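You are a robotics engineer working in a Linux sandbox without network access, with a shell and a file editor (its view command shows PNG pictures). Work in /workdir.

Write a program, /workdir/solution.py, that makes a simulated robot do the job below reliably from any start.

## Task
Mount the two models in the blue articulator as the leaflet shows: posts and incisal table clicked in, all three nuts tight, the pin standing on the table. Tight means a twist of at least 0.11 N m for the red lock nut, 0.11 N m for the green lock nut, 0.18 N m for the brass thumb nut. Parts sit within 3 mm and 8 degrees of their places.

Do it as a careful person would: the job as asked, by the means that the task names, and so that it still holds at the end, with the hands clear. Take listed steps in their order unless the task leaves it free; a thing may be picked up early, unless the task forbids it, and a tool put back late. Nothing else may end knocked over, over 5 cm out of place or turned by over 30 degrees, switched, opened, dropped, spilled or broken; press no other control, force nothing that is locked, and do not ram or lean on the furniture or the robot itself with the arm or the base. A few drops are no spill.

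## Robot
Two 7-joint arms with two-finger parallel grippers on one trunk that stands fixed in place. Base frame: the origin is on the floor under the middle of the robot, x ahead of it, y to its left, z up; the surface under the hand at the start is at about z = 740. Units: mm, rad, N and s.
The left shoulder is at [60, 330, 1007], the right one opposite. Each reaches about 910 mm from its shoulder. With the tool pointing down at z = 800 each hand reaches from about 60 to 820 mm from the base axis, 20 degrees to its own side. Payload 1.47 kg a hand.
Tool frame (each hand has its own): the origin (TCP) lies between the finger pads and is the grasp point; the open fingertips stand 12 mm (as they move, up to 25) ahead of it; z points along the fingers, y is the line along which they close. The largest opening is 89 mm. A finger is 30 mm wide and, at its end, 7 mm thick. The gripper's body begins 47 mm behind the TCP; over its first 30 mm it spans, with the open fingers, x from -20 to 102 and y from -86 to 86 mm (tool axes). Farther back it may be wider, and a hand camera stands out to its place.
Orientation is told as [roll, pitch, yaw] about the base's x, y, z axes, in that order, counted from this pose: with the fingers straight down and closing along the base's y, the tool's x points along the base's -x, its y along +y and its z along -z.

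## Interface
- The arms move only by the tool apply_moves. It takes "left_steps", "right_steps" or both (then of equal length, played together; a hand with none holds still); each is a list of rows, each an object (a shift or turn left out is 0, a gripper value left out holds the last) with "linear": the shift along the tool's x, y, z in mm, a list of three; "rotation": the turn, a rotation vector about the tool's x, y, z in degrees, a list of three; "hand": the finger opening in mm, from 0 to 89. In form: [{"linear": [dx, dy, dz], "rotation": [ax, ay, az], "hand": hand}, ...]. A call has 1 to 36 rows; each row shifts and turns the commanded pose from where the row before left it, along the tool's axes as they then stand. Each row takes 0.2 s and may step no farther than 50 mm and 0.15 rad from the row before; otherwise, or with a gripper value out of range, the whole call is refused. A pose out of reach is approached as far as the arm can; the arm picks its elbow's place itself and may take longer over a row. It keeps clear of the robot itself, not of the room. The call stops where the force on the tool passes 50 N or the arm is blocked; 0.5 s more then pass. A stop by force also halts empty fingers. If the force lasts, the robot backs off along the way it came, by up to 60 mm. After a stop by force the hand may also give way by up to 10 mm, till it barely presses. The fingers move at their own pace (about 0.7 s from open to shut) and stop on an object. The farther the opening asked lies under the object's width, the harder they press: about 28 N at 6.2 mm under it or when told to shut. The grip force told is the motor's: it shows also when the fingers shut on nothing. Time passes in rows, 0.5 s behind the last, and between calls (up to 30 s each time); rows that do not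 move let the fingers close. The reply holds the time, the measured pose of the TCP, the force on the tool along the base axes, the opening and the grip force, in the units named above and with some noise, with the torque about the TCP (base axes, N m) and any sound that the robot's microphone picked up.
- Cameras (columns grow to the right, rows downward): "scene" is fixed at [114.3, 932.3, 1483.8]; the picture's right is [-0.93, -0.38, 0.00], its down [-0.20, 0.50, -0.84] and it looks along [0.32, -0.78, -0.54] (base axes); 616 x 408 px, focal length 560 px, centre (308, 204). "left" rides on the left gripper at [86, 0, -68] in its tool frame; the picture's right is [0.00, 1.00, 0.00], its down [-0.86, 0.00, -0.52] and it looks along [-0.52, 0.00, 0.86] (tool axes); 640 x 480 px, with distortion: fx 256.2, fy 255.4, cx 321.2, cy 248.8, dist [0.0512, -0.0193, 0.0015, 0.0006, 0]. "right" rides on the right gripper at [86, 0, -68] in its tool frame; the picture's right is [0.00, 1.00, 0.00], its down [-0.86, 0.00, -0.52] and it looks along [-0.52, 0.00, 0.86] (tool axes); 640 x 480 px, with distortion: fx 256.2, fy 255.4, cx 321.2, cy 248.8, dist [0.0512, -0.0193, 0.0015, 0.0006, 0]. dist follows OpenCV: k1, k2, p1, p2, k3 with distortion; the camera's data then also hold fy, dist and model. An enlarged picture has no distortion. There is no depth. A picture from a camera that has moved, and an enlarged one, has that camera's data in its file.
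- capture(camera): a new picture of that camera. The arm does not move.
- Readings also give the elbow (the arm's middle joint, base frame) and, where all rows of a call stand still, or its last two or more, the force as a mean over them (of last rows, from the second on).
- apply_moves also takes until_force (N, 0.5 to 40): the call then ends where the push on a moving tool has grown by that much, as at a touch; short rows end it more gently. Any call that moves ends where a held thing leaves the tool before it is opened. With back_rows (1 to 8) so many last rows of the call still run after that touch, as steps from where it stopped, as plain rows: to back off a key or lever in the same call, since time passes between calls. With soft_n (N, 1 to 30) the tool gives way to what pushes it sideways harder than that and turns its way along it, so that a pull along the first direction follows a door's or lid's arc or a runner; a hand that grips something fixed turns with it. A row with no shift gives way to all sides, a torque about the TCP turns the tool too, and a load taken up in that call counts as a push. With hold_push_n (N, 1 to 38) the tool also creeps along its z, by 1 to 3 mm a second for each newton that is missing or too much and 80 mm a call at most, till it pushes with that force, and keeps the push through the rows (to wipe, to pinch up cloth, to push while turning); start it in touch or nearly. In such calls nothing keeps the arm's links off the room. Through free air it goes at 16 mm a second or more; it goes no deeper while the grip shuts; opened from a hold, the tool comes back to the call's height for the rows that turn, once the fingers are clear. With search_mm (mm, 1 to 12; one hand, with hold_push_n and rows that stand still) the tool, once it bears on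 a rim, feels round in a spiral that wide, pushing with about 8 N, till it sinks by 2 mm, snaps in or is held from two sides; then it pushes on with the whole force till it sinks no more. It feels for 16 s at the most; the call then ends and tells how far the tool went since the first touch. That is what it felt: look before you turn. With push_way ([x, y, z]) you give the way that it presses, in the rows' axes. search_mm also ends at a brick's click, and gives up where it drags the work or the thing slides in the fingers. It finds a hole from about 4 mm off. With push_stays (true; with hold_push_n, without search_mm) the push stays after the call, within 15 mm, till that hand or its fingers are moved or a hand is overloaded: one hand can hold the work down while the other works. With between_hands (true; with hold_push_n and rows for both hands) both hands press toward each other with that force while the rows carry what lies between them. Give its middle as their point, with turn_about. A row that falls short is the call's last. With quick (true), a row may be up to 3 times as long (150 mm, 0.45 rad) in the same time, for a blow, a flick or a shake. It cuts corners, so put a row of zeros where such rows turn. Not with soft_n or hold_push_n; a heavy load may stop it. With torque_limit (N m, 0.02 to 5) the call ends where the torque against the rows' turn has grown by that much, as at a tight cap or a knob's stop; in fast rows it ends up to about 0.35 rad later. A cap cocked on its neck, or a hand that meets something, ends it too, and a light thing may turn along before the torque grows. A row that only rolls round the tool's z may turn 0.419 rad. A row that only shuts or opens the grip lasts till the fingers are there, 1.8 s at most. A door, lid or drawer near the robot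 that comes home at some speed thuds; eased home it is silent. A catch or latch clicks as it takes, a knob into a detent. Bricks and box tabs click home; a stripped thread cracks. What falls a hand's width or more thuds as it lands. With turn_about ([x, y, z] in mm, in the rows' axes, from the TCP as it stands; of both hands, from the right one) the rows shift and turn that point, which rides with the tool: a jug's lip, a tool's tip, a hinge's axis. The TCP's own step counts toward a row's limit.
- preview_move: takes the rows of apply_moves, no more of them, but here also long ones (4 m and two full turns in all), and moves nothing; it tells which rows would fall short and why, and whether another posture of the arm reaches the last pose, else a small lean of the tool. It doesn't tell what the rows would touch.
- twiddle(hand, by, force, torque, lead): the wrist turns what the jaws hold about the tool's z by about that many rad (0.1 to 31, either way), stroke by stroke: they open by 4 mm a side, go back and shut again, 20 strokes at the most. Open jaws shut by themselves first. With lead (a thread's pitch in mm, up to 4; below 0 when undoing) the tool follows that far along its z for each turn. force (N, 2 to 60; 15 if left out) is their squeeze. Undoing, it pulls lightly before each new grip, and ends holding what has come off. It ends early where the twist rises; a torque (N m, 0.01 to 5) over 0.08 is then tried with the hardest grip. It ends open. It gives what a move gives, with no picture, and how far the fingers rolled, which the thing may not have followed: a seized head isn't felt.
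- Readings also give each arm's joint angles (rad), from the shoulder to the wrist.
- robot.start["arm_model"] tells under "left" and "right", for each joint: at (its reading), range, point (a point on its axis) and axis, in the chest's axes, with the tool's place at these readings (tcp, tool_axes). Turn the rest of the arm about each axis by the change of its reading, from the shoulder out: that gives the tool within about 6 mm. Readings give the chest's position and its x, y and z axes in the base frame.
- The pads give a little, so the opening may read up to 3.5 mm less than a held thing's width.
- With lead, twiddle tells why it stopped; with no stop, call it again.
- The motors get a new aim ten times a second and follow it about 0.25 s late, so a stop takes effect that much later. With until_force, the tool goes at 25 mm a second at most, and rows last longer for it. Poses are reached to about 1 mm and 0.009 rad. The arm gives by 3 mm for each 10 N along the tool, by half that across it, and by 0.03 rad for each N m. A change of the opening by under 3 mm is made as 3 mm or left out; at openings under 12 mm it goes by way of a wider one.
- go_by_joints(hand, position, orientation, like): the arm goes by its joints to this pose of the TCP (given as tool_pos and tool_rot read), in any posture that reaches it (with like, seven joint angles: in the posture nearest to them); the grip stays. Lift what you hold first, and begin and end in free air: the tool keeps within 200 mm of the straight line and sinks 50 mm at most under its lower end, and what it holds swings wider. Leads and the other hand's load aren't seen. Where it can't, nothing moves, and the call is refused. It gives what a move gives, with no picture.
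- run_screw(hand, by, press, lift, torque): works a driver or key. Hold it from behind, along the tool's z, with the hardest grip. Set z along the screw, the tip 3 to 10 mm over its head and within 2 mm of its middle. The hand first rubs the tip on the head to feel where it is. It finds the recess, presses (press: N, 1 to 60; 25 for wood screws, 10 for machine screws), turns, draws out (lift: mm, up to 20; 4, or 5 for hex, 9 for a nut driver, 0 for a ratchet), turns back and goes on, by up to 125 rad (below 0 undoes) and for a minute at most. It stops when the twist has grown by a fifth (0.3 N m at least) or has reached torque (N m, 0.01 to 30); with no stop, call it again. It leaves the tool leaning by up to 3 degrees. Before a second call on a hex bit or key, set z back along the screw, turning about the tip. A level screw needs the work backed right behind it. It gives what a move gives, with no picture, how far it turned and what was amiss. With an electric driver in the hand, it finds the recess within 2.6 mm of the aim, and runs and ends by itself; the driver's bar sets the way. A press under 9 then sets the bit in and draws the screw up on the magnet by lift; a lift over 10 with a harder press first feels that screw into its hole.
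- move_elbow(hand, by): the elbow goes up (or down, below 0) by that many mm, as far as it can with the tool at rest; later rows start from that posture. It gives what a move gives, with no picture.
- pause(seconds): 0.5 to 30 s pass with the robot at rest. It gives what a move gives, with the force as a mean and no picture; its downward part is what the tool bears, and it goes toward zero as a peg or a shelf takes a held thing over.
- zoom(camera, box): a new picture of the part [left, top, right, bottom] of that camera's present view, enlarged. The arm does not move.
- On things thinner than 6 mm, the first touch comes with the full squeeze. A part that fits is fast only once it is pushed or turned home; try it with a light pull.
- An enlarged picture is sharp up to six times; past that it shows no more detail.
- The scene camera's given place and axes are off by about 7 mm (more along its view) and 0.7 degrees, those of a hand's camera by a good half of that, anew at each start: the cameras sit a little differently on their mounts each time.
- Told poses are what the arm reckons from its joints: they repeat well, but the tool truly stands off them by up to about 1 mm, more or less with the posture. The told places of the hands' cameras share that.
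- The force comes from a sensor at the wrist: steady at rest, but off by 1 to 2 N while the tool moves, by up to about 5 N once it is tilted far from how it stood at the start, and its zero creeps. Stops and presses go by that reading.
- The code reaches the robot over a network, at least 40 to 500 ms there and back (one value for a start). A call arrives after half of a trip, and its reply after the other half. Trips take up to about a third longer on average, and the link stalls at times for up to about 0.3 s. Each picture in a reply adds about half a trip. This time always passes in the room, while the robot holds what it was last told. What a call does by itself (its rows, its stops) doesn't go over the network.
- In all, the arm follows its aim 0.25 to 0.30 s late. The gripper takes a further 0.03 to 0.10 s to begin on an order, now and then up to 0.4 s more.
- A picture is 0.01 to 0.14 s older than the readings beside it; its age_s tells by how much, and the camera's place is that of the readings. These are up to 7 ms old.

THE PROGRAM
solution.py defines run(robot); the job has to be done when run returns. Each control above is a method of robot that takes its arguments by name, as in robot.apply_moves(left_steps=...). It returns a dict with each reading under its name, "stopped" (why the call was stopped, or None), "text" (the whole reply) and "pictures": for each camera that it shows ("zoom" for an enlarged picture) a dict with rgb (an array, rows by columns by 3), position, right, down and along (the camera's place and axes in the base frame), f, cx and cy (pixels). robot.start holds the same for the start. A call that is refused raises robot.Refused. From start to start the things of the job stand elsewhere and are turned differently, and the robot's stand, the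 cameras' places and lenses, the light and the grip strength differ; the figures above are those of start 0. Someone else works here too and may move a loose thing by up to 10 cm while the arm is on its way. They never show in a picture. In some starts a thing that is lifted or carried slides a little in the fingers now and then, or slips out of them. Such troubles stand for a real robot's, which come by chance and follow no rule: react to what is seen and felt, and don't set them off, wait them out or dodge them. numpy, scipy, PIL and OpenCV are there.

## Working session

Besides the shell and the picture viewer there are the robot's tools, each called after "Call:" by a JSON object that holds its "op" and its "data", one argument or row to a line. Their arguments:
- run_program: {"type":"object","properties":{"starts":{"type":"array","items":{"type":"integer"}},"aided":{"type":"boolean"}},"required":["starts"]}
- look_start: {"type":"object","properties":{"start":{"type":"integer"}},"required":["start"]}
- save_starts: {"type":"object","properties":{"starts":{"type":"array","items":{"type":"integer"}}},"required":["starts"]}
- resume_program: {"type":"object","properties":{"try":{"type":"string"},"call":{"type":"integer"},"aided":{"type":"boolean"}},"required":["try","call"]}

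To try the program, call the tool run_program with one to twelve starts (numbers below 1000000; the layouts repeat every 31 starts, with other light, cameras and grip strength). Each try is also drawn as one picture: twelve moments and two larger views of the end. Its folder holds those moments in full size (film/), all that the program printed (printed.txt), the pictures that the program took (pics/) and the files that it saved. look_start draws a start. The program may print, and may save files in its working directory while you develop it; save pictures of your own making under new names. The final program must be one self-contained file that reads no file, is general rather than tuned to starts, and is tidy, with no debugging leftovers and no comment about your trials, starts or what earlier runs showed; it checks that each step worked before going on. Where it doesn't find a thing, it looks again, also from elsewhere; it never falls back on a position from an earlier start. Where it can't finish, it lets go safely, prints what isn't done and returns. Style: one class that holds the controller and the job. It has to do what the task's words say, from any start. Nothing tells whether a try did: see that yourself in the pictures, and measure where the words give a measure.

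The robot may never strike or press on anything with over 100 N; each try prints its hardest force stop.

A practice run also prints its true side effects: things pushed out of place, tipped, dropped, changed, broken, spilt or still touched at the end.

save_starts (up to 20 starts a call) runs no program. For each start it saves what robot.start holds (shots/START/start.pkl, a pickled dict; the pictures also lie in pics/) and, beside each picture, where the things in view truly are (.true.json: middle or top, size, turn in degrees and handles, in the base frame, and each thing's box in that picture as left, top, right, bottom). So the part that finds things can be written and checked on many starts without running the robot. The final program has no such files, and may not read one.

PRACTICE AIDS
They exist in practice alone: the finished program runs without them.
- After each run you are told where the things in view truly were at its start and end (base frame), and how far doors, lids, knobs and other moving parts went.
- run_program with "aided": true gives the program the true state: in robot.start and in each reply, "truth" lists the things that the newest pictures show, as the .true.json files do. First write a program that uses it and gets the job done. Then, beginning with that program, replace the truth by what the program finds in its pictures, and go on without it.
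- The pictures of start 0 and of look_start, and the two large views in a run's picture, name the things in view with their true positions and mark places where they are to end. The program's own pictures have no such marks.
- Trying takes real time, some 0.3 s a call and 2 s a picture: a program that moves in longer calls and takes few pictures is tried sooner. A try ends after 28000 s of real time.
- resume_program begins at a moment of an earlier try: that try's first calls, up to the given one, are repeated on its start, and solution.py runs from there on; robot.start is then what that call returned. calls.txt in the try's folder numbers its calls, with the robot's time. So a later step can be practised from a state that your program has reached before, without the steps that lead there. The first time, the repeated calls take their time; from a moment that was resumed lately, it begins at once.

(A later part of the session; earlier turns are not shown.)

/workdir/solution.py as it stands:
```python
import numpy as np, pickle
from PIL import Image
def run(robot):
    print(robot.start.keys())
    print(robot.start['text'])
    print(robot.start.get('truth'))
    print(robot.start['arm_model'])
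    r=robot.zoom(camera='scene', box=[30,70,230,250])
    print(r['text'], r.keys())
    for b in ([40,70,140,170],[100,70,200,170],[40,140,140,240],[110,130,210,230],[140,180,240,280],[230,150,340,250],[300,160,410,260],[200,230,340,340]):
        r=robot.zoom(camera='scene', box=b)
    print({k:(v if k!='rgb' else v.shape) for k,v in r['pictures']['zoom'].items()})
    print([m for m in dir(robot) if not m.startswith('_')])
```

View /workdir/runs/002_start0/film.png

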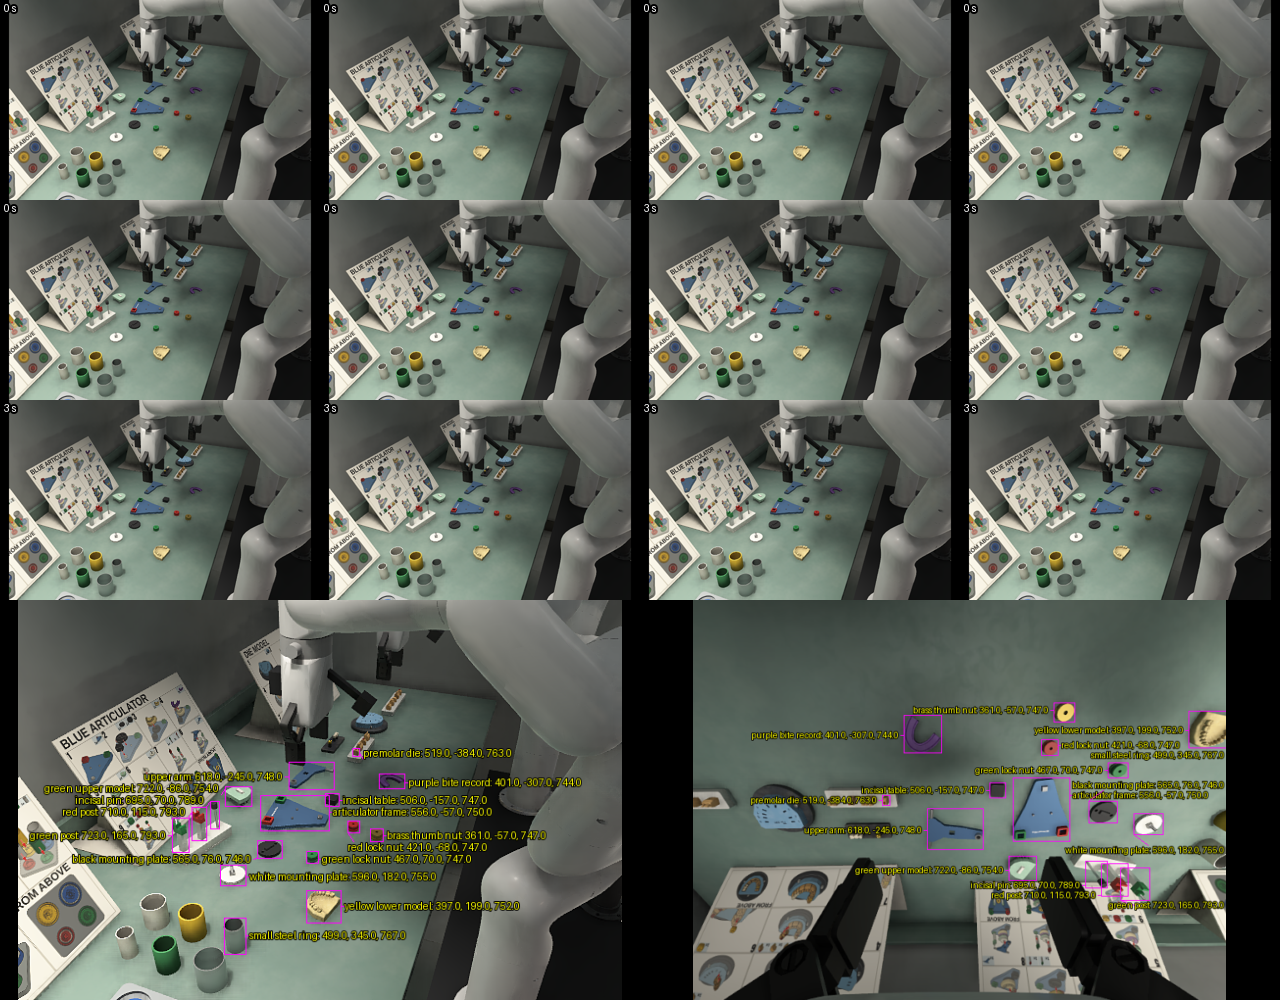

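View /workdir/runs/002_start0/pics/001_zoom.png

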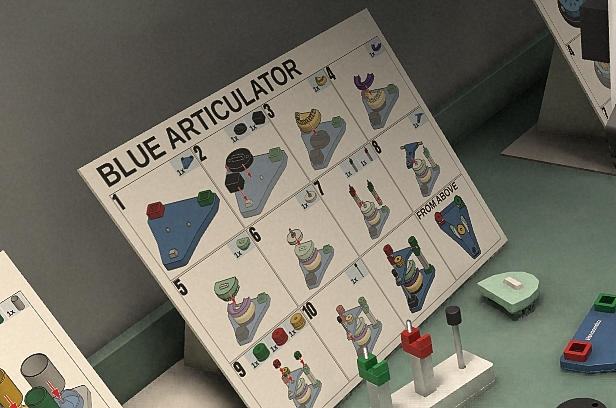

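View /workdir/runs/002_start0/pics/007_zoom.png

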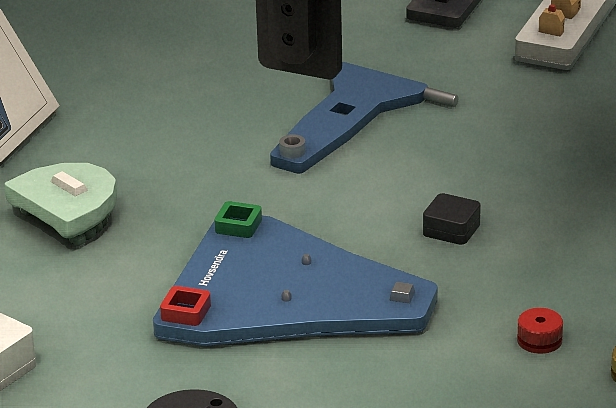

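View /workdir/runs/002_start0/pics/006_zoom.png

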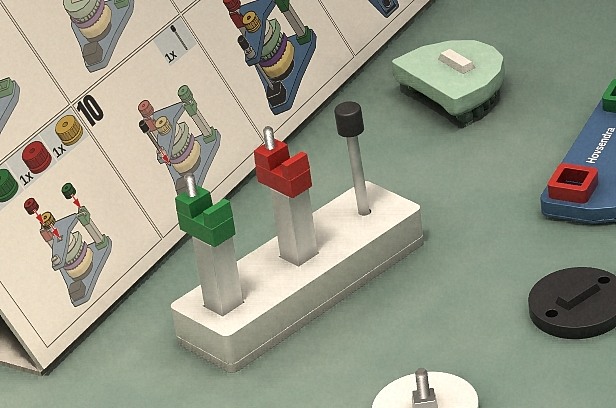

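```bash
cd /workdir; cat > tools_layout.py <<'EOF'
import json,glob,pickle,numpy as np,sys
from PIL import Image
ss=sorted(int(p.split('/')[1]) for p in glob.glob('shots/*'))
for s in ss:
    T={}
    for c in ('scene','left','right'):
        for t in json.load(open(f'shots/{s}/pics/000_{c}.true.json'))['things']: T[t['name']]=t
    st=pickle.load(open(f'shots/{s}/start.pkl','rb'))
    print('---',s,st['left_tool_pos'],st['right_tool_pos'],st['pictures']['scene']['position'],st['chest position'])
    print('; '.join(f"{n}:{[int(v) for v in t['centre']]} {int(t['yaw'])} {[int(v) for v in t['size']]}" for n,t in sorted(T.items())))
EOF
python3 tools_layout.py; python3 -c "
from PIL import Image
import pickle
W=Image.new('RGB',(616*3,408*3))
for i in range(9):
    st=pickle.load(open(f'shots/{i+1}/start.pkl','rb'))
    W.paste(Image.fromarray(st['pictures']['scene']['rgb']),(616*(i%3),408*(i//3)))
W.save('/tmp/m.png')
"
```

```text
--- 0 [421.0, 191.6, 1079.8] [401.1, -230.7, 1073.2] [ 114.3  932.3 1483.8] [-0.1, -0.1, 1007.0]
articulator frame:[556, -57, 750] -84 [122, 145, 21]; black mounting plate:[565, 76, 746] -110 [52, 52, 12]; brass thumb nut:[361, -57, 747] 157 [28, 28, 14]; green lock nut:[467, 70, 747] 162 [25, 25, 14]; green post:[723, 165, 793] -105 [14, 26, 94]; green upper model:[722, -86, 754] -23 [62, 54, 28]; incisal pin:[695, 70, 789] -105 [14, 14, 86]; incisal table:[506, -157, 747] -2 [28, 28, 15]; premolar die:[519, -384, 763] -90 [8, 16, 31]; purple bite record:[401, -307, 744] 52 [64, 50, 8]; red lock nut:[421, -68, 747] 64 [25, 25, 14]; red post:[710, 115, 793] -105 [14, 26, 94]; small steel ring:[499, 345, 767] -90 [34, 34, 54]; upper arm:[618, -245, 748] 172 [112, 127, 16]; white mounting plate:[596, 182, 755] -55 [52, 52, 30]; yellow lower model:[397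, 199, 752] 79 [62, 54, 23]
--- 1 [463.2, 6.0, 1062.1] [468.2, -417.3, 1074.6] [ 151.4  704.4 1498.3] [-0.1, -0.1, 1006.9]
articulator frame:[698, -184, 750] -94 [122, 145, 21]; black mounting plate:[509, -201, 746] 110 [52, 52, 12]; brass thumb nut:[488, -127, 747] -92 [28, 28, 14]; green lock nut:[489, -350, 747] 19 [25, 25, 14]; green post:[765, 106, 793] -62 [14, 26, 94]; green upper model:[668, 62, 754] 28 [62, 54, 28]; incisal pin:[809, 18, 789] -62 [14, 14, 86]; incisal table:[521, -479, 747] -144 [28, 28, 15]; premolar die:[619, -534, 763] -90 [8, 16, 31]; purple bite record:[656, -465, 744] 171 [64, 50, 8]; red lock nut:[595, -294, 747] 19 [25, 25, 14]; red post:[789, 60, 793] -62 [14, 26, 94]; three-tooth segment:[620, -568, 765] -90 [25, 17, 36]; upper arm:[754, -354, 748] -91 [112, 127, 16]; white mounting plate:[594, -74, 755] 8 [52, 52, 30]; yellow lower model:[473, 47, 752] -131 [62, 54, 23]
--- 2 [432.0, 165.7, 1074.5] [422.9, -189.0, 1053.2] [ 243.   973.8 1501.8] [-0.1, 0.0, 1007.0]
articulator frame:[666, 51, 750] -92 [122, 145, 21]; black mounting plate:[479, 59, 746] -13 [52, 52, 12]; brass thumb nut:[657, -97, 747] 117 [28, 28, 14]; green lock nut:[832, -172, 747] 140 [25, 25, 14]; green post:[731, 276, 793] -62 [14, 26, 94]; green upper model:[805, -41, 754] -56 [62, 54, 28]; incisal pin:[774, 187, 789] -62 [14, 14, 86]; incisal table:[558, -124, 747] -20 [28, 28, 15]; premolar die:[619, -334, 763] -90 [8, 16, 31]; purple bite record:[418, -98, 744] -87 [64, 50, 8]; red lock nut:[550, 83, 747] 86 [25, 25, 14]; red post:[755, 229, 793] -62 [14, 26, 94]; three-tooth segment:[620, -368, 765] -90 [25, 17, 36]; upper arm:[720, -205, 748] 91 [112, 127, 16]; white mounting plate:[607, 155, 755] 88 [52, 52, 30]; yellow lower model:[552, 254, 752] -61 [62,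 54, 23]
--- 3 [388.0, 49.1, 1089.0] [459.5, -446.9, 983.1] [ 408.7  452.2 1594.3] [0.2, -0.0, 1007.0]
articulator frame:[716, -276, 750] -91 [122, 145, 21]; black mounting plate:[407, -75, 746] -46 [52, 52, 12]; brass thumb nut:[602, -221, 747] 154 [28, 28, 14]; green lock nut:[536, -310, 747] 133 [25, 25, 14]; green post:[747, 13, 793] -87 [14, 26, 94]; green upper model:[606, -113, 754] -100 [62, 54, 28]; incisal pin:[750, -85, 789] -87 [14, 14, 86]; incisal table:[437, -345, 747] -41 [28, 28, 15]; premolar die:[619, -534, 763] -90 [8, 16, 31]; purple bite record:[494, -80, 744] -86 [64, 50, 8]; red lock nut:[457, -278, 747] 30 [25, 25, 14]; red post:[750, -39, 793] -87 [14, 26, 94]; three-tooth segment:[620, -568, 765] -90 [25, 17, 36]; upper arm:[775, -438, 748] -135 [112, 127, 16]; white mounting plate:[627, 122, 755] 72 [52, 52, 30]; yellow lower model:[636, 29, 752] -94 [62, 54, 23]
--- 4 [477.6, 260.8, 1021.6] [372.9, -119.7, 1085.3] [ 367.6 -273.3 1719.4] [-0.0, 0.1, 1007.2]
articulator frame:[628, 8, 750] -89 [122, 145, 21]; black mounting plate:[468, 134, 746] 41 [52, 52, 12]; brass thumb nut:[742, -68, 747] 20 [28, 28, 14]; green lock nut:[512, -264, 747] 67 [25, 25, 14]; green post:[718, 208, 793] -99 [14, 26, 94]; green upper model:[500, 36, 754] -76 [62, 54, 28]; incisal pin:[700, 112, 789] -99 [14, 14, 86]; incisal table:[548, 134, 747] 152 [28, 28, 15]; purple bite record:[410, -134, 744] -14 [64, 50, 8]; red lock nut:[777, 62, 747] 82 [25, 25, 14]; red post:[710, 157, 793] -99 [14, 26, 94]; small steel ring:[549, 395, 767] -90 [34, 34, 54]; upper arm:[701, -231, 748] -99 [112, 127, 16]; white mounting plate:[708, 308, 755] 21 [52, 52, 30]; yellow lower model:[571, 268, 752] -111 [62, 54, 23]; yellow silicone ring:[634, 395, 767] -90 [45, 45, 54]
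--- 5 [437.6, 151.2, 1048.5] [604.3, -281.9, 993.6] [ 311.6  647.8 1332.1] [-0.1, -0.1, 1007.0]
articulator frame:[563, -93, 750] -92 [122, 145, 21]; black mounting plate:[393, -90, 746] -176 [52, 52, 12]; brass thumb nut:[355, -205, 747] -67 [28, 28, 14]; green lock nut:[573, 46, 747] -115 [25, 25, 14]; green post:[703, 63, 793] -86 [14, 26, 94]; green upper model:[499, 74, 754] -83 [62, 54, 28]; incisal pin:[706, -36, 789] -86 [14, 14, 86]; incisal table:[632, -202, 747] 165 [28, 28, 15]; leaflet:[868, -208, 873] -89 [420, 193, 265]; purple bite record:[472, -258, 744] -96 [64, 50, 8]; red lock nut:[447, -177, 747] -3 [25, 25, 14]; red post:[706, 11, 793] -86 [14, 26, 94]; small steel ring:[499, 245, 767] -90 [34, 34, 54]; upper arm:[668, -333, 748] -17 [112, 127, 16]; white mounting plate:[560, 167, 755] -149 [52, 52, 30]; yellow lower model:[350, 44, 752] -104 [62, 54, 23]
--- 6 [453.2, 96.6, 1037.8] [487.1, -290.3, 1017.7] [  66.  -823.7 1340.8] [-0.1, 0.0, 1007.0]
articulator frame:[567, -115, 750] -99 [122, 145, 21]; black mounting plate:[574, -237, 746] 179 [52, 52, 12]; brass thumb nut:[578, 144, 747] -41 [28, 28, 14]; green lock nut:[466, -317, 747] 141 [25, 25, 14]; green post:[692, 112, 793] -90 [14, 26, 94]; green upper model:[598, 44, 754] 176 [62, 54, 28]; incisal pin:[689, 14, 789] -90 [14, 14, 86]; incisal table:[685, -115, 747] -58 [28, 28, 15]; premolar die:[519, -484, 763] -90 [8, 16, 31]; purple bite record:[700, -242, 744] -111 [64, 50, 8]; red lock nut:[361, -156, 747] -110 [25, 25, 14]; red post:[692, 60, 793] -90 [14, 26, 94]; small steel ring:[499, 245, 767] -90 [34, 34, 54]; upper arm:[688, -364, 748] -176 [112, 127, 16]; white mounting plate:[758, 101, 755] 108 [52, 52, 30]; yellow lower model:[428, 9, 752] -62 [62, 54, 23]
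--- 7 [452.3, 99.5, 1040.2] [428.9, -267.2, 1069.3] [ 313.2 -791.8 1815.3] [-0.1, -0.0, 1006.8]
articulator frame:[601, -82, 750] -87 [122, 145, 21]; black mounting plate:[434, -90, 746] 143 [52, 52, 12]; brass thumb nut:[471, 59, 747] -78 [28, 28, 14]; green lock nut:[631, -338, 747] 128 [25, 25, 14]; green post:[762, 93, 793] -94 [14, 26, 94]; green upper model:[608, 54, 754] 64 [62, 54, 28]; incisal pin:[753, -6, 789] -94 [14, 14, 86]; incisal table:[536, -240, 747] 0 [28, 28, 15]; premolar die:[569, -434, 763] -90 [8, 16, 31]; purple bite record:[394, -214, 744] -69 [64, 50, 8]; red lock nut:[591, -182, 747] 39 [25, 25, 14]; red post:[759, 41, 793] -94 [14, 26, 94]; small steel ring:[549, 295, 767] -90 [34, 34, 54]; upper arm:[740, -293, 748] -90 [112, 127, 16]; white mounting plate:[594, 196, 755] 0 [52, 52, 30]; yellow lower model:[383, 113, 752] -110 [62, 54, 23]
--- 8 [452.9, 95.6, 1015.6] [444.3, -345.0, 1043.5] [ 214.1 -965.8 1740.9] [0.1, 0.1, 1007.0]
articulator frame:[613, -139, 750] -85 [122, 145, 21]; black mounting plate:[461, -30, 746] 175 [52, 52, 12]; brass thumb nut:[752, -149, 747] 77 [28, 28, 14]; green lock nut:[611, -250, 747] -73 [25, 25, 14]; green post:[693, 76, 793] -74 [14, 26, 94]; green upper model:[600, 30, 754] 102 [62, 54, 28]; incisal pin:[717, -20, 789] -74 [14, 14, 86]; incisal table:[754, -401, 747] -158 [28, 28, 15]; premolar die:[569, -484, 763] -90 [8, 16, 31]; purple bite record:[407, -230, 744] 72 [64, 50, 8]; red lock nut:[476, -179, 747] -148 [25, 25, 14]; red post:[707, 26, 793] -74 [14, 26, 94]; small steel ring:[549, 245, 767] -90 [34, 34, 54]; upper arm:[651, -390, 748] -91 [112, 127, 16]; white mounting plate:[697, 158, 755] -68 [52, 52, 30]; yellow lower model:[408, 81, 752] -93 [62, 54, 23]
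--- 9 [405.3, 223.3, 1084.1] [439.6, -146.5, 1002.3] [ 168.4  856.8 1705.6] [0.1, 0.2, 1007.1]
articulator frame:[629, -24, 750] -98 [122, 145, 21]; black mounting plate:[625, 137, 746] 171 [52, 52, 12]; brass thumb nut:[349, -164, 747] -15 [28, 28, 14]; green lock nut:[744, 11, 747] 71 [25, 25, 14]; green post:[738, 198, 793] -77 [14, 26, 94]; green upper model:[472, -27, 754] -41 [62, 54, 28]; incisal pin:[758, 102, 789] -77 [14, 14, 86]; incisal table:[400, -277, 747] -152 [28, 28, 15]; premolar die:[569, -384, 763] -90 [8, 16, 31]; purple bite record:[459, -169, 744] 45 [64, 50, 8]; red lock nut:[430, 136, 747] 16 [25, 25, 14]; red post:[750, 148, 793] -77 [14, 26, 94]; small steel ring:[549, 345, 767] -90 [34, 34, 54]; upper arm:[694, -207, 748] -138 [112, 127, 16]; white mounting plate:[630, 229, 755] -46 [52, 52, 30]; yellow lower model:[451, 229, 752] -156 [62, 54, 23]
--- 10 [439.6, 144.8, 1008.3] [474.4, -216.8, 1004.1] [ 470.7  627.5 1357.2] [0.0, 0.0, 1006.9]
articulator frame:[609, -133, 750] -89 [122, 145, 21]; black mounting plate:[438, -183, 746] -34 [52, 52, 12]; brass thumb nut:[724, -346, 747] -8 [28, 28, 14]; green lock nut:[753, -87, 747] -136 [25, 25, 14]; green post:[712, 215, 793] -65 [14, 26, 94]; green upper model:[482, -93, 754] -88 [62, 54, 28]; incisal pin:[751, 124, 789] -65 [14, 14, 86]; incisal table:[751, -159, 747] 88 [28, 28, 15]; premolar die:[569, -434, 763] -90 [8, 16, 31]; purple bite record:[400, -288, 744] -124 [64, 50, 8]; red lock nut:[625, -31, 747] 78 [25, 25, 14]; red post:[734, 168, 793] -65 [14, 26, 94]; small steel ring:[549, 295, 767] -90 [34, 34, 54]; upper arm:[623, -328, 748] -176 [112, 127, 16]; white mounting plate:[569, 206, 755] 58 [52, 52, 30]; yellow lower model:[576, 86, 752] 159 [62, 54, 23]
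--- 11 [459.8, 56.8, 993.0] [427.9, -476.9, 1023.1] [ 371.6 -818.9 1460.6] [0.2, 0.0, 1007.1]
articulator frame:[559, -208, 750] -83 [122, 145, 21]; black mounting plate:[382, -264, 746] 126 [52, 52, 12]; brass thumb nut:[729, -60, 747] -98 [28, 28, 14]; green lock nut:[430, -117, 747] 166 [25, 25, 14]; green post:[626, 38, 793] -112 [14, 26, 94]; green upper model:[430, -14, 754] -143 [62, 54, 28]; incisal pin:[587, -53, 789] -112 [14, 14, 86]; incisal table:[503, -377, 747] -8 [28, 28, 15]; premolar die:[519, -534, 763] -90 [8, 16, 31]; purple bite record:[410, -417, 744] 152 [64, 50, 8]; red lock nut:[418, -176, 747] -111 [25, 25, 14]; red post:[606, -11, 793] -112 [14, 26, 94]; small steel ring:[499, 195, 767] -90 [34, 34, 54]; upper arm:[626, -387, 748] 22 [112, 127, 16]; white mounting plate:[728, -223, 755] -173 [52, 52, 30]; yellow lower model:[434, 101, 752] 57 [62, 54, 23]
--- 12 [443.1, 133.8, 1048.5] [454.1, -254.4, 990.6] [ 346.1  -41.7 1776.7] [-0.2, -0.1, 1007.1]
articulator frame:[553, -172, 750] -89 [122, 145, 21]; black mounting plate:[415, -3, 746] -42 [52, 52, 12]; brass thumb nut:[693, -215, 747] 29 [28, 28, 14]; green lock nut:[365, -112, 747] 10 [25, 25, 14]; green post:[694, 163, 793] -80 [14, 26, 94]; green upper model:[603, 75, 754] 96 [62, 54, 28]; incisal pin:[708, 65, 789] -80 [14, 14, 86]; incisal table:[365, -205, 747] 146 [28, 28, 15]; premolar die:[519, -484, 763] -90 [8, 16, 31]; purple bite record:[338, -298, 744] -78 [64, 50, 8]; red lock nut:[694, -35, 747] 4 [25, 25, 14]; red post:[703, 112, 793] -80 [14, 26, 94]; small steel ring:[499, 245, 767] -90 [34, 34, 54]; upper arm:[584, -353, 748] -75 [112, 127, 16]; white mounting plate:[433, 174, 755] -57 [52, 52, 30]; yellow lower model:[512, 42, 752] -111 [62, 54, 23]
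--- 13 [438.5, 147.7, 1021.9] [427.9, -175.4, 1026.2] [ 396.4  583.5 1495. ] [-0.1, -0.1, 1007.0]
articulator frame:[615, 12, 750] -96 [122, 145, 21]; black mounting plate:[451, 182, 746] 55 [52, 52, 12]; brass thumb nut:[445, -228, 747] 34 [28, 28, 14]; green lock nut:[505, 105, 747] 168 [25, 25, 14]; green post:[722, 312, 793] -96 [14, 26, 94]; green upper model:[614, 144, 754] -175 [62, 54, 28]; incisal pin:[709, 214, 789] -96 [14, 14, 86]; incisal table:[449, -69, 747] 58 [28, 28, 15]; premolar die:[569, -334, 763] -90 [8, 16, 31]; purple bite record:[753, -5, 744] 10 [64, 50, 8]; red lock nut:[542, -156, 747] -145 [25, 25, 14]; red post:[717, 260, 793] -96 [14, 26, 94]; three-tooth segment:[570, -368, 765] -90 [25, 17, 36]; upper arm:[652, -223, 748] -10 [112, 127, 16]; white mounting plate:[748, 78, 755] 97 [52, 52, 30]; yellow lower model:[513, 281, 752] 28 [62, 54, 23]
--- 14 [483.3, 228.0, 980.2] [423.7, -185.5, 1034.7] [ 473.2 -717.5 1381.7] [-0.1, -0.1, 1006.9]
articulator frame:[662, -14, 750] -94 [122, 145, 21]; black mounting plate:[559, 142, 746] 49 [52, 52, 12]; brass thumb nut:[635, -129, 747] -111 [28, 28, 14]; green lock nut:[801, -234, 747] -142 [25, 25, 14]; green post:[714, 285, 793] -99 [14, 26, 94]; green upper model:[660, 107, 754] -98 [62, 54, 28]; incisal pin:[697, 188, 789] -99 [14, 14, 86]; incisal table:[823, -115, 747] -106 [28, 28, 15]; large steel ring:[599, 425, 767] -90 [50, 50, 54]; purple bite record:[466, -241, 744] 81 [64, 50, 8]; red lock nut:[525, -14, 747] -7 [25, 25, 14]; red post:[707, 233, 793] -99 [14, 26, 94]; small steel ring:[599, 345, 767] -90 [34, 34, 54]; upper arm:[636, -259, 748] 129 [112, 127, 16]; white mounting plate:[495, -131, 755] -9 [52, 52, 30]; yellow lower model:[439, 78, 752] -86 [62, 54, 23]
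--- 15 [464.9, 262.8, 1026.0] [480.3, -119.0, 1057.7] [ 147.6 -616.6 1357.8] [-0.0, -0.1, 1007.1]
articulator frame:[661, -23, 750] -104 [122, 145, 21]; black mounting plate:[375, 17, 746] 124 [52, 52, 12]; brass thumb nut:[534, -114, 747] -124 [28, 28, 14]; green lock nut:[433, -177, 747] -83 [25, 25, 14]; green post:[669, 218, 793] -84 [14, 26, 94]; green upper model:[585, 247, 754] -163 [62, 54, 28]; incisal pin:[676, 119, 789] -84 [14, 14, 86]; incisal table:[500, -287, 747] 155 [28, 28, 15]; purple bite record:[511, -32, 744] 146 [64, 50, 8]; red lock nut:[475, 45, 747] -44 [25, 25, 14]; red post:[674, 166, 793] -84 [14, 26, 94]; small steel ring:[499, 345, 767] -90 [34, 34, 54]; upper arm:[655, -190, 748] -81 [112, 127, 16]; white mounting plate:[721, 282, 755] 0 [52, 52, 30]; yellow lower model:[400, 179, 752] -48 [62, 54, 23]; yellow silicone ring:[584, 345, 767] -90 [45, 45, 54]
```

View /tmp/m.png

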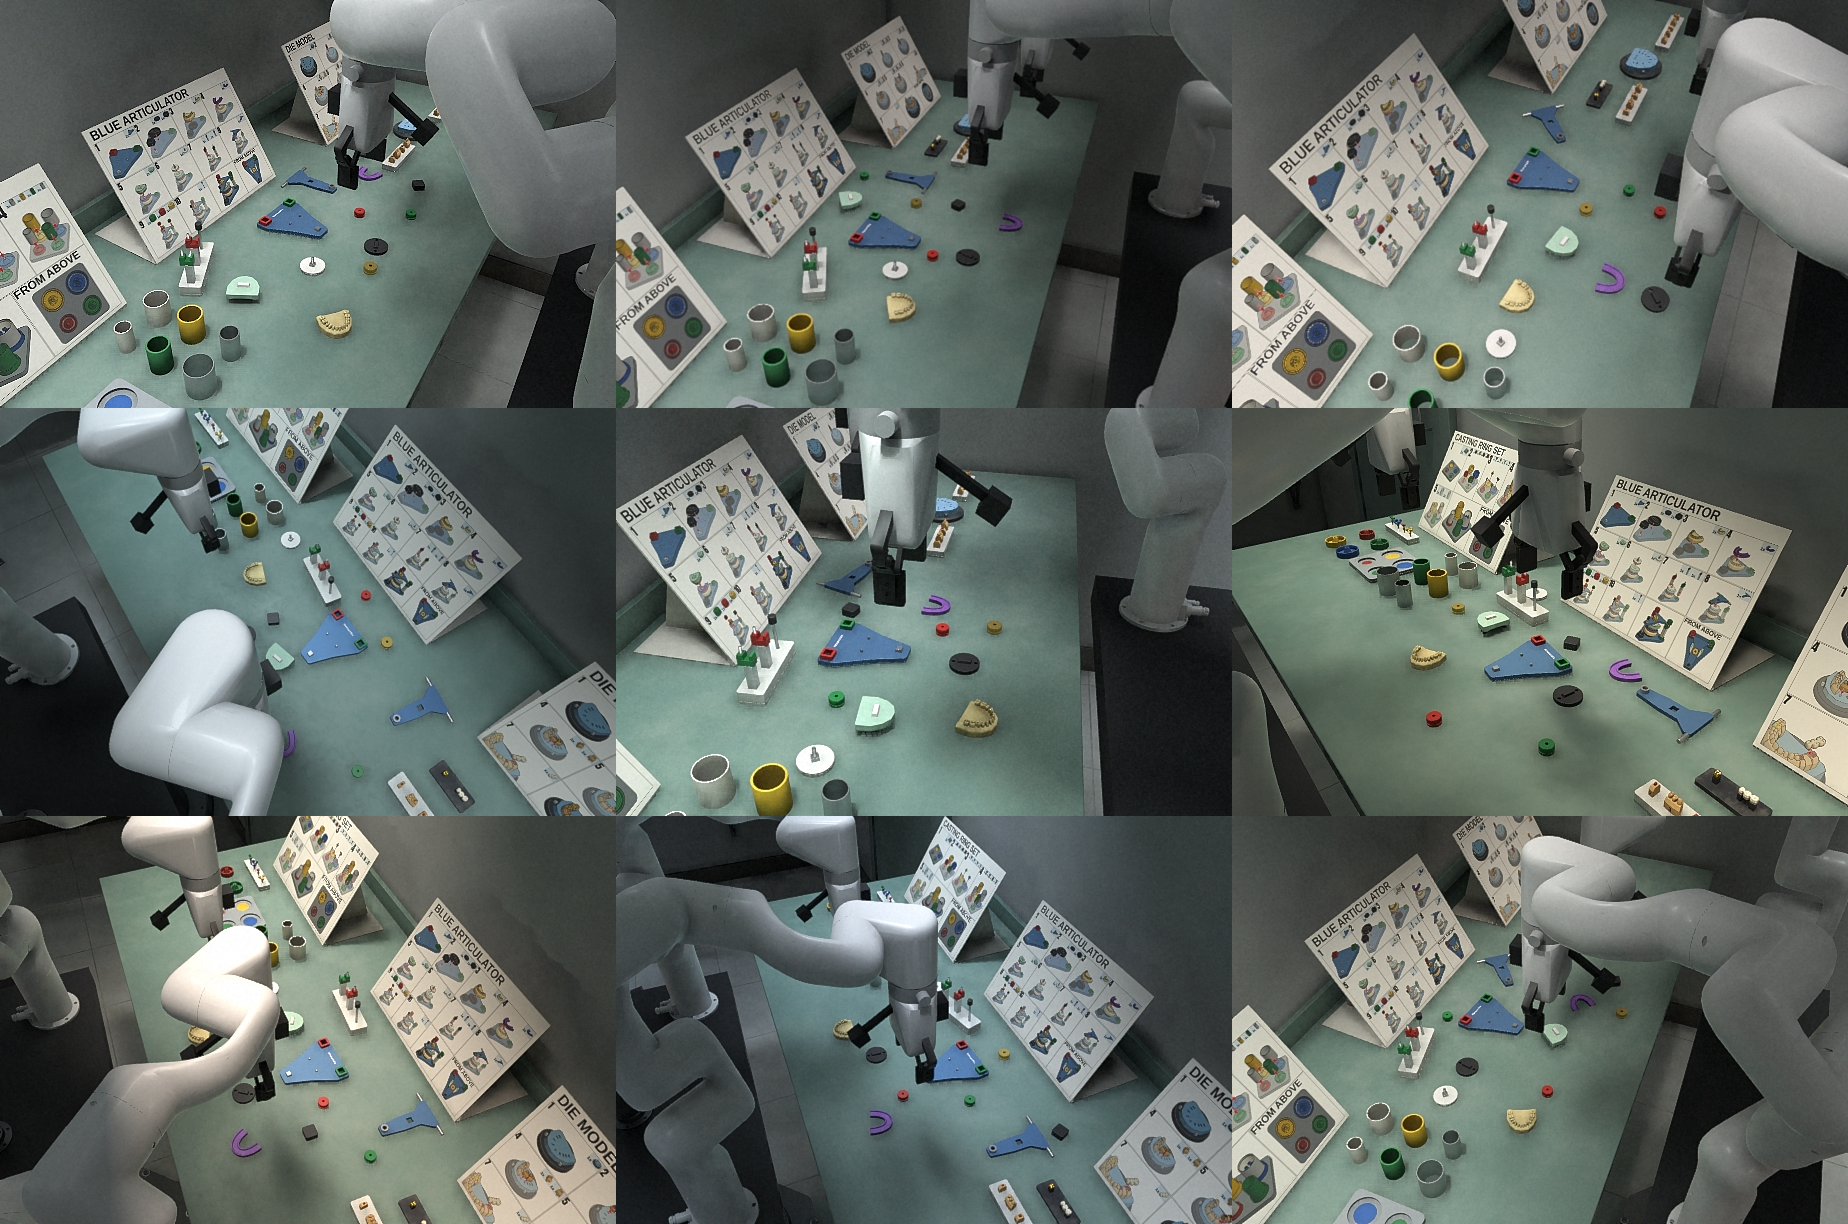

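```bash
cd /workdir; mkdir -p dev; cat > dev/lib0.py <<'EOF'
import numpy as np, pickle, time
import cv2
from scipy.spatial.transform import Rotation as Rot
R0=np.diag([-1.,1.,-1.])
def rmat(rpy): return Rot.from_euler('xyz',rpy).as_matrix()@R0
def yawR(deg,pitch=0,roll=0): return rmat(np.radians([roll,pitch,deg]))
class B:
    def __init__(s,robot):
        s.r=robot; s.last=dict(robot.start); s.cmd={}
        s.truth={t['name']:t for t in robot.start.get('truth',[])}
    def upd(s,r):
        s.last.update(r)
        for t in r.get('truth',[]) or []: s.truth[t['name']]=t
        return r
    def pose(s,h): return np.array(s.last[h+'_tool_pos']),rmat(s.last[h+'_tool_rot'])
    def rows(s,p0,Ra,p1,Rb,step=45,astep=0.14,nmin=1):
        rv=Rot.from_matrix(Ra.T@Rb).as_rotvec()
        n=max(nmin,int(np.ceil(max(np.linalg.norm(p1-p0)/step,np.linalg.norm(rv)/astep))))
        out=[];R=Ra
        for i in range(n):
            out.append({'linear':(R.T@(p1-p0)/n).tolist(),'rotation':np.degrees(rv/n).tolist()})
            R=R@Rot.from_rotvec(rv/n).as_matrix()
        return out
    def move(s,h,p,R=None,hand=None,step=45,**kw):
        p0,Ra=s.pose(h)
        if R is None: R=Ra
        rows=s.rows(p0,Ra,np.array(p,float),R,step)
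        if hand is not None: rows[0]['hand']=hand
        for i in range(0,len(rows),36):
            r=s.upd(s.r.apply_moves(**{h+'_steps':rows[i:i+36]},**kw))
            if r['stopped']: print('STOP',r['stopped']); break
        return r
    def zoomat(s,h,P,half):
        pic=s.cam(h)
        d=np.array(P,float)-pic['position']
        z=d@pic['along']; u=pic['cx']+pic['f']*(d@pic['right'])/z; v=pic['cy']+pic['f']*(d@pic['down'])/z
        w=half*pic['f']/z; 
        box=[int(max(0,u-w*4/3)),int(max(0,v-w)),int(min(640,u+w*4/3)),int(min(480,v+w))]
        return s.upd(s.r.zoom(camera=h,box=box))
    def cam(s,h):
        p,R=s.pose(h); st=s.r.start['pictures'][h]
        return dict(position=p+R@np.array([86,0,-68.]),right=R@np.array([0,1.,0]),down=R@np.array([-.8564,0,-.5163]),along=R@np.array([-.5163,0,.8564]),f=st['f'],cx=st['cx'],cy=st['cy'])
EOF
cat dev/lib0.py > solution.py; cat >> solution.py <<'EOF'
def run(robot):
    import os,sys
    print(os.getcwd(), os.listdir('.'), os.path.exists('/workdir/dev'))
    b=B(robot)
    r=b.move('right',[400,-400,1050])
    print(r['text'], r['pictures'].keys())
    r=b.move('left',[700,-60,1030],yawR(0,-25))
    print(r['text'])
    r=robot.capture(camera='left')
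    print(r['text'])
    for y in (60,160,260):
      for x in (100,230,360,490):
        robot.zoom(camera='left',box=[x-20,y-10,x+140,y+110])
EOF
```

```text
(no output)
```

Call:
{"op": "run_program", "data": {
  "starts": [0],
  "aided": true
}}

```text
start 0: the program ran to its end; ended at 11 s after 15 calls; force stops 0; side effects: none; picture: runs/003_start0/film.png
truly, at the start (base frame, mm): articulator frame middle [556.0, -57.0, 750.0], turned -84.0 degrees; incisal pin middle [695.0, 70.0, 789.0], turned -105.0 degrees; black mounting plate middle [565.0, 76.0, 746.0], turned -110.0 degrees; white mounting plate middle [596.0, 182.0, 755.0], turned -55.0 degrees; yellow lower model middle [397.0, 199.0, 752.0], turned 79.0 degrees; purple bite record middle [401.0, -307.0, 744.0], turned 52.0 degrees; green upper model middle [722.0, -86.0, 754.0], turned -23.0 degrees; upper arm middle [618.0, -245.0, 748.0], turned 172.0 degrees; red post middle [710.0, 115.0, 793.0], turned -105.0 degrees; red lock nut middle [421.0, -68.0, 747.0], turned 64.0 degrees; green post middle [723.0, 165.0, 793.0], turned -105.0 degrees; green lock nut middle [467.0, 70.0, 747.0], turned 162.0 degrees; incisal table middle [506.0, -157.0, 747.0], turned -2.0 degrees; brass thumb nut middle [361.0, -57.0, 747.0], turned 157.0 degrees; small steel ring middle [499.0, 345.0, 767.0], turned -90.0 degrees; premolar die middle [519.0, -384.0, 763.0], turned -90.0 degrees
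truly, at the end (base frame, mm): articulator frame middle [556.0, -57.0, 750.0], turned -84.0 degrees; incisal pin middle [695.0, 70.0, 789.0], turned -105.0 degrees; black mounting plate middle [565.0, 76.0, 746.0], turned -110.0 degrees; white mounting plate middle [596.0, 182.0, 755.0], turned -55.0 degrees; yellow lower model middle [397.0, 199.0, 752.0], turned 79.0 degrees; purple bite record middle [401.0, -307.0, 744.0], turned 52.0 degrees; green upper model middle [722.0, -86.0, 754.0], turned -23.0 degrees; upper arm middle [618.0, -245.0, 748.0], turned 172.0 degrees; red post middle [710.0, 115.0, 793.0], turned -105.0 degrees; red lock nut middle [421.0, -68.0, 747.0], turned 64.0 degrees; green post middle [723.0, 165.0, 793.0], turned -105.0 degrees; green lock nut middle [467.0, 70.0, 747.0], turned 162.0 degrees; incisal table middle [506.0, -157.0, 747.0], turned -2.0 degrees; brass thumb nut middle [361.0, -57.0, 747.0], turned 157.0 degrees; leaflet middle [887.0, 15.0, 873.0], turned -90.0 degrees; three-tooth segment middle [520.0, -418.0, 765.0], turned -90.0 degrees
/workdir/runs/003_start0 ['.link', 'solution.py', 'printed.txt', 'pics'] True
time_s: 2.4
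left_tool_pos: [421.0, 191.6, 1079.8]
left_tool_rot: [0.0, 0.0, 0.0]
left_contact_force: [0.0, 0.0, -0.1]
left_ft_torque: [0.0, 0.0, 0.0]
left_grip_width: 88.7
left_gripper_force: 0.0
left_joint angles: [0.667, -0.323, -0.251, 2.033, -0.08, 1.422, -2.7]
left_elbow: [33.1, 367.8, 1300.9]
right_tool_pos: [400.4, -398.8, 1050.2]
right_tool_rot: [0.0, 0.0, 0.002]
right_contact_force: [-0.1, -0.2, 0.2]
right_ft_torque: [0.03, -0.01, -0.01]
right_grip_width: 88.7
right_gripper_force: 0.1
right_joint angles: [1.133, -0.906, -0.874, 2.18, -0.649, 1.634, -2.691]
right_elbow: [8.1, -537.0, 1214.1]
right joints allow a turn about the tool's z of: [6.283, -1.047]
chest position: [-0.1, -0.2, 1007.0]
chest axes: [[1.0, 0.0, 0.0], [0.0, 1.0, 0.0], [0.0, 0.0, 1.0]] dict_keys([])
time_s: 5.8
left_tool_pos: [699.7, -60.0, 1031.4]
left_tool_rot: [-0.002, -0.435, 0.003]
left_contact_force: [-0.2, 0.3, -0.2]
left_ft_torque: [-0.03, -0.03, -0.02]
left_grip_width: 88.7
left_gripper_force: 0.0
left_joint angles: [0.695, 0.789, -0.162, 0.859, -0.138, 1.141, -2.505]
left_elbow: [253.0, 179.9, 1177.0]
right_tool_pos: [400.5, -398.8, 1050.3]
right_tool_rot: [0.0, 0.0, 0.0]
right_contact_force: [0.2, 0.0, 0.1]
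right_ft_torque: [0.0, 0.02, 0.0]
right_grip_width: 88.7
right_gripper_force: 0.1
right_joint angles: [1.133, -0.906, -0.874, 2.18, -0.649, 1.634, -2.691]
right_elbow: [7.0, -537.1, 1213.9]
left joints allow a turn about the tool's z of: [0.524, -5.76]
chest position: [-0.1, -0.1, 1007.0]
chest axes: [[1.0, 0.0, 0.0], [0.0, 1.0, 0.0], [0.0, 0.0, 1.0]]
taken
```

```bash
cd /workdir; ls runs/003_start0/pics; python3 -c "
from PIL import Image
import glob
fs=sorted(glob.glob('runs/003_start0/pics/*_zoom.png'))
W=Image.new('RGB',(640*3,480*3))
for i,f in enumerate(fs):
    if i%4<3: W.paste(Image.open(f),(640*(i%4),480*(i//4)))
W.rotate(180).save('/tmp/m.png')
Image.open(sorted(glob.glob('runs/003_start0/pics/*_left.png'))[-1]).rotate(180).save('/tmp/n.png')
"
```

```text
000_left.json
000_left.png
000_right.json
000_right.png
000_scene.json
000_scene.png
004_left.json
004_left.png
005_zoom.json
005_zoom.png
006_zoom.json
006_zoom.png
007_zoom.json
007_zoom.png
008_zoom.json
008_zoom.png
009_zoom.json
009_zoom.png
010_zoom.json
010_zoom.png
011_zoom.json
011_zoom.png
012_zoom.json
012_zoom.png
013_zoom.json
013_zoom.png
014_zoom.json
014_zoom.png
015_zoom.json
015_zoom.png
016_zoom.json
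016_zoom.png
```

View /tmp/n.png

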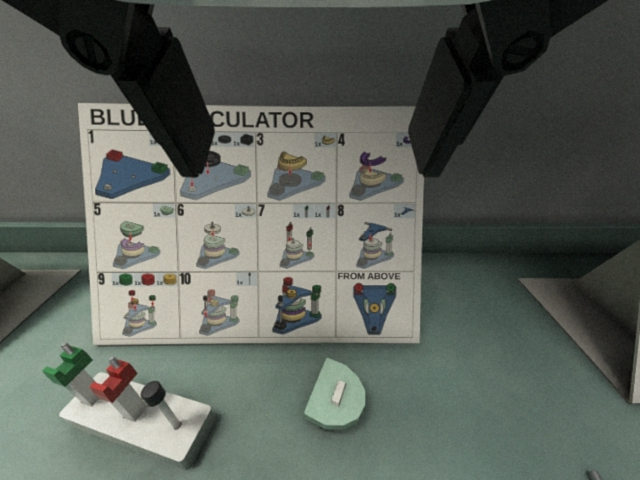

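```bash
cd /workdir; cat dev/lib0.py > solution.py; cat >> solution.py <<'EOF'
def run(robot):
    b=B(robot)
    r=b.move('right',[400,-400,1050])
    r=b.move('left',[720,15,1040],yawR(0,-38))
    r=robot.capture(camera='left')
    for j in range(3):
      for i in range(4):
        t=(0.5-0.27-j*0.275)
        P=[887+t*193*0.95+0,15+157-105*i,873+t*265]
        b.zoomat('left',P,52)
EOF
```

```text
(no output)
```

Call:
{"op": "run_program", "data": {
  "starts": [0]
}}

```text
start 0: the program ran to its end; ended at 10 s after 15 calls; force stops 0; side effects: none; picture: runs/004_start0/film.png
truly, at the start (base frame, mm): articulator frame middle [556.0, -57.0, 750.0], turned -84.0 degrees; incisal pin middle [695.0, 70.0, 789.0], turned -105.0 degrees; black mounting plate middle [565.0, 76.0, 746.0], turned -110.0 degrees; white mounting plate middle [596.0, 182.0, 755.0], turned -55.0 degrees; yellow lower model middle [397.0, 199.0, 752.0], turned 79.0 degrees; purple bite record middle [401.0, -307.0, 744.0], turned 52.0 degrees; green upper model middle [722.0, -86.0, 754.0], turned -23.0 degrees; upper arm middle [618.0, -245.0, 748.0], turned 172.0 degrees; red post middle [710.0, 115.0, 793.0], turned -105.0 degrees; red lock nut middle [421.0, -68.0, 747.0], turned 64.0 degrees; green post middle [723.0, 165.0, 793.0], turned -105.0 degrees; green lock nut middle [467.0, 70.0, 747.0], turned 162.0 degrees; incisal table middle [506.0, -157.0, 747.0], turned -2.0 degrees; brass thumb nut middle [361.0, -57.0, 747.0], turned 157.0 degrees; small steel ring middle [499.0, 345.0, 767.0], turned -90.0 degrees; premolar die middle [519.0, -384.0, 763.0], turned -90.0 degrees
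truly, at the end (base frame, mm): articulator frame middle [556.0, -57.0, 750.0], turned -84.0 degrees; incisal pin middle [695.0, 70.0, 789.0], turned -105.0 degrees; black mounting plate middle [565.0, 76.0, 746.0], turned -110.0 degrees; white mounting plate middle [596.0, 182.0, 755.0], turned -55.0 degrees; yellow lower model middle [397.0, 199.0, 752.0], turned 79.0 degrees; purple bite record middle [401.0, -307.0, 744.0], turned 52.0 degrees; green upper model middle [722.0, -86.0, 754.0], turned -23.0 degrees; upper arm middle [618.0, -245.0, 748.0], turned 172.0 degrees; red post middle [710.0, 115.0, 793.0], turned -105.0 degrees; red lock nut middle [421.0, -68.0, 747.0], turned 64.0 degrees; green post middle [723.0, 165.0, 793.0], turned -105.0 degrees; green lock nut middle [467.0, 70.0, 747.0], turned 162.0 degrees; incisal table middle [506.0, -157.0, 747.0], turned -2.0 degrees; brass thumb nut middle [361.0, -57.0, 747.0], turned 157.0 degrees; leaflet middle [887.0, 15.0, 873.0], turned -90.0 degrees; post rack middle [707.0, 115.0, 752.0], turned -105.0 degrees
```

```bash
cd /workdir; python3 -c "
from PIL import Image
import glob
fs=sorted(glob.glob('runs/004_start0/pics/*_zoom.png'))
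for k in range(2):
  W=Image.new('RGB',(640*3,480*2))
  for i,f in enumerate(fs[6*k:6*k+6]):
    W.paste(Image.open(f).rotate(180),(640*(i%3),480*(i//3)))
  W.save(f'/tmp/m{k}.png')
"
```

```text
(no output)
```

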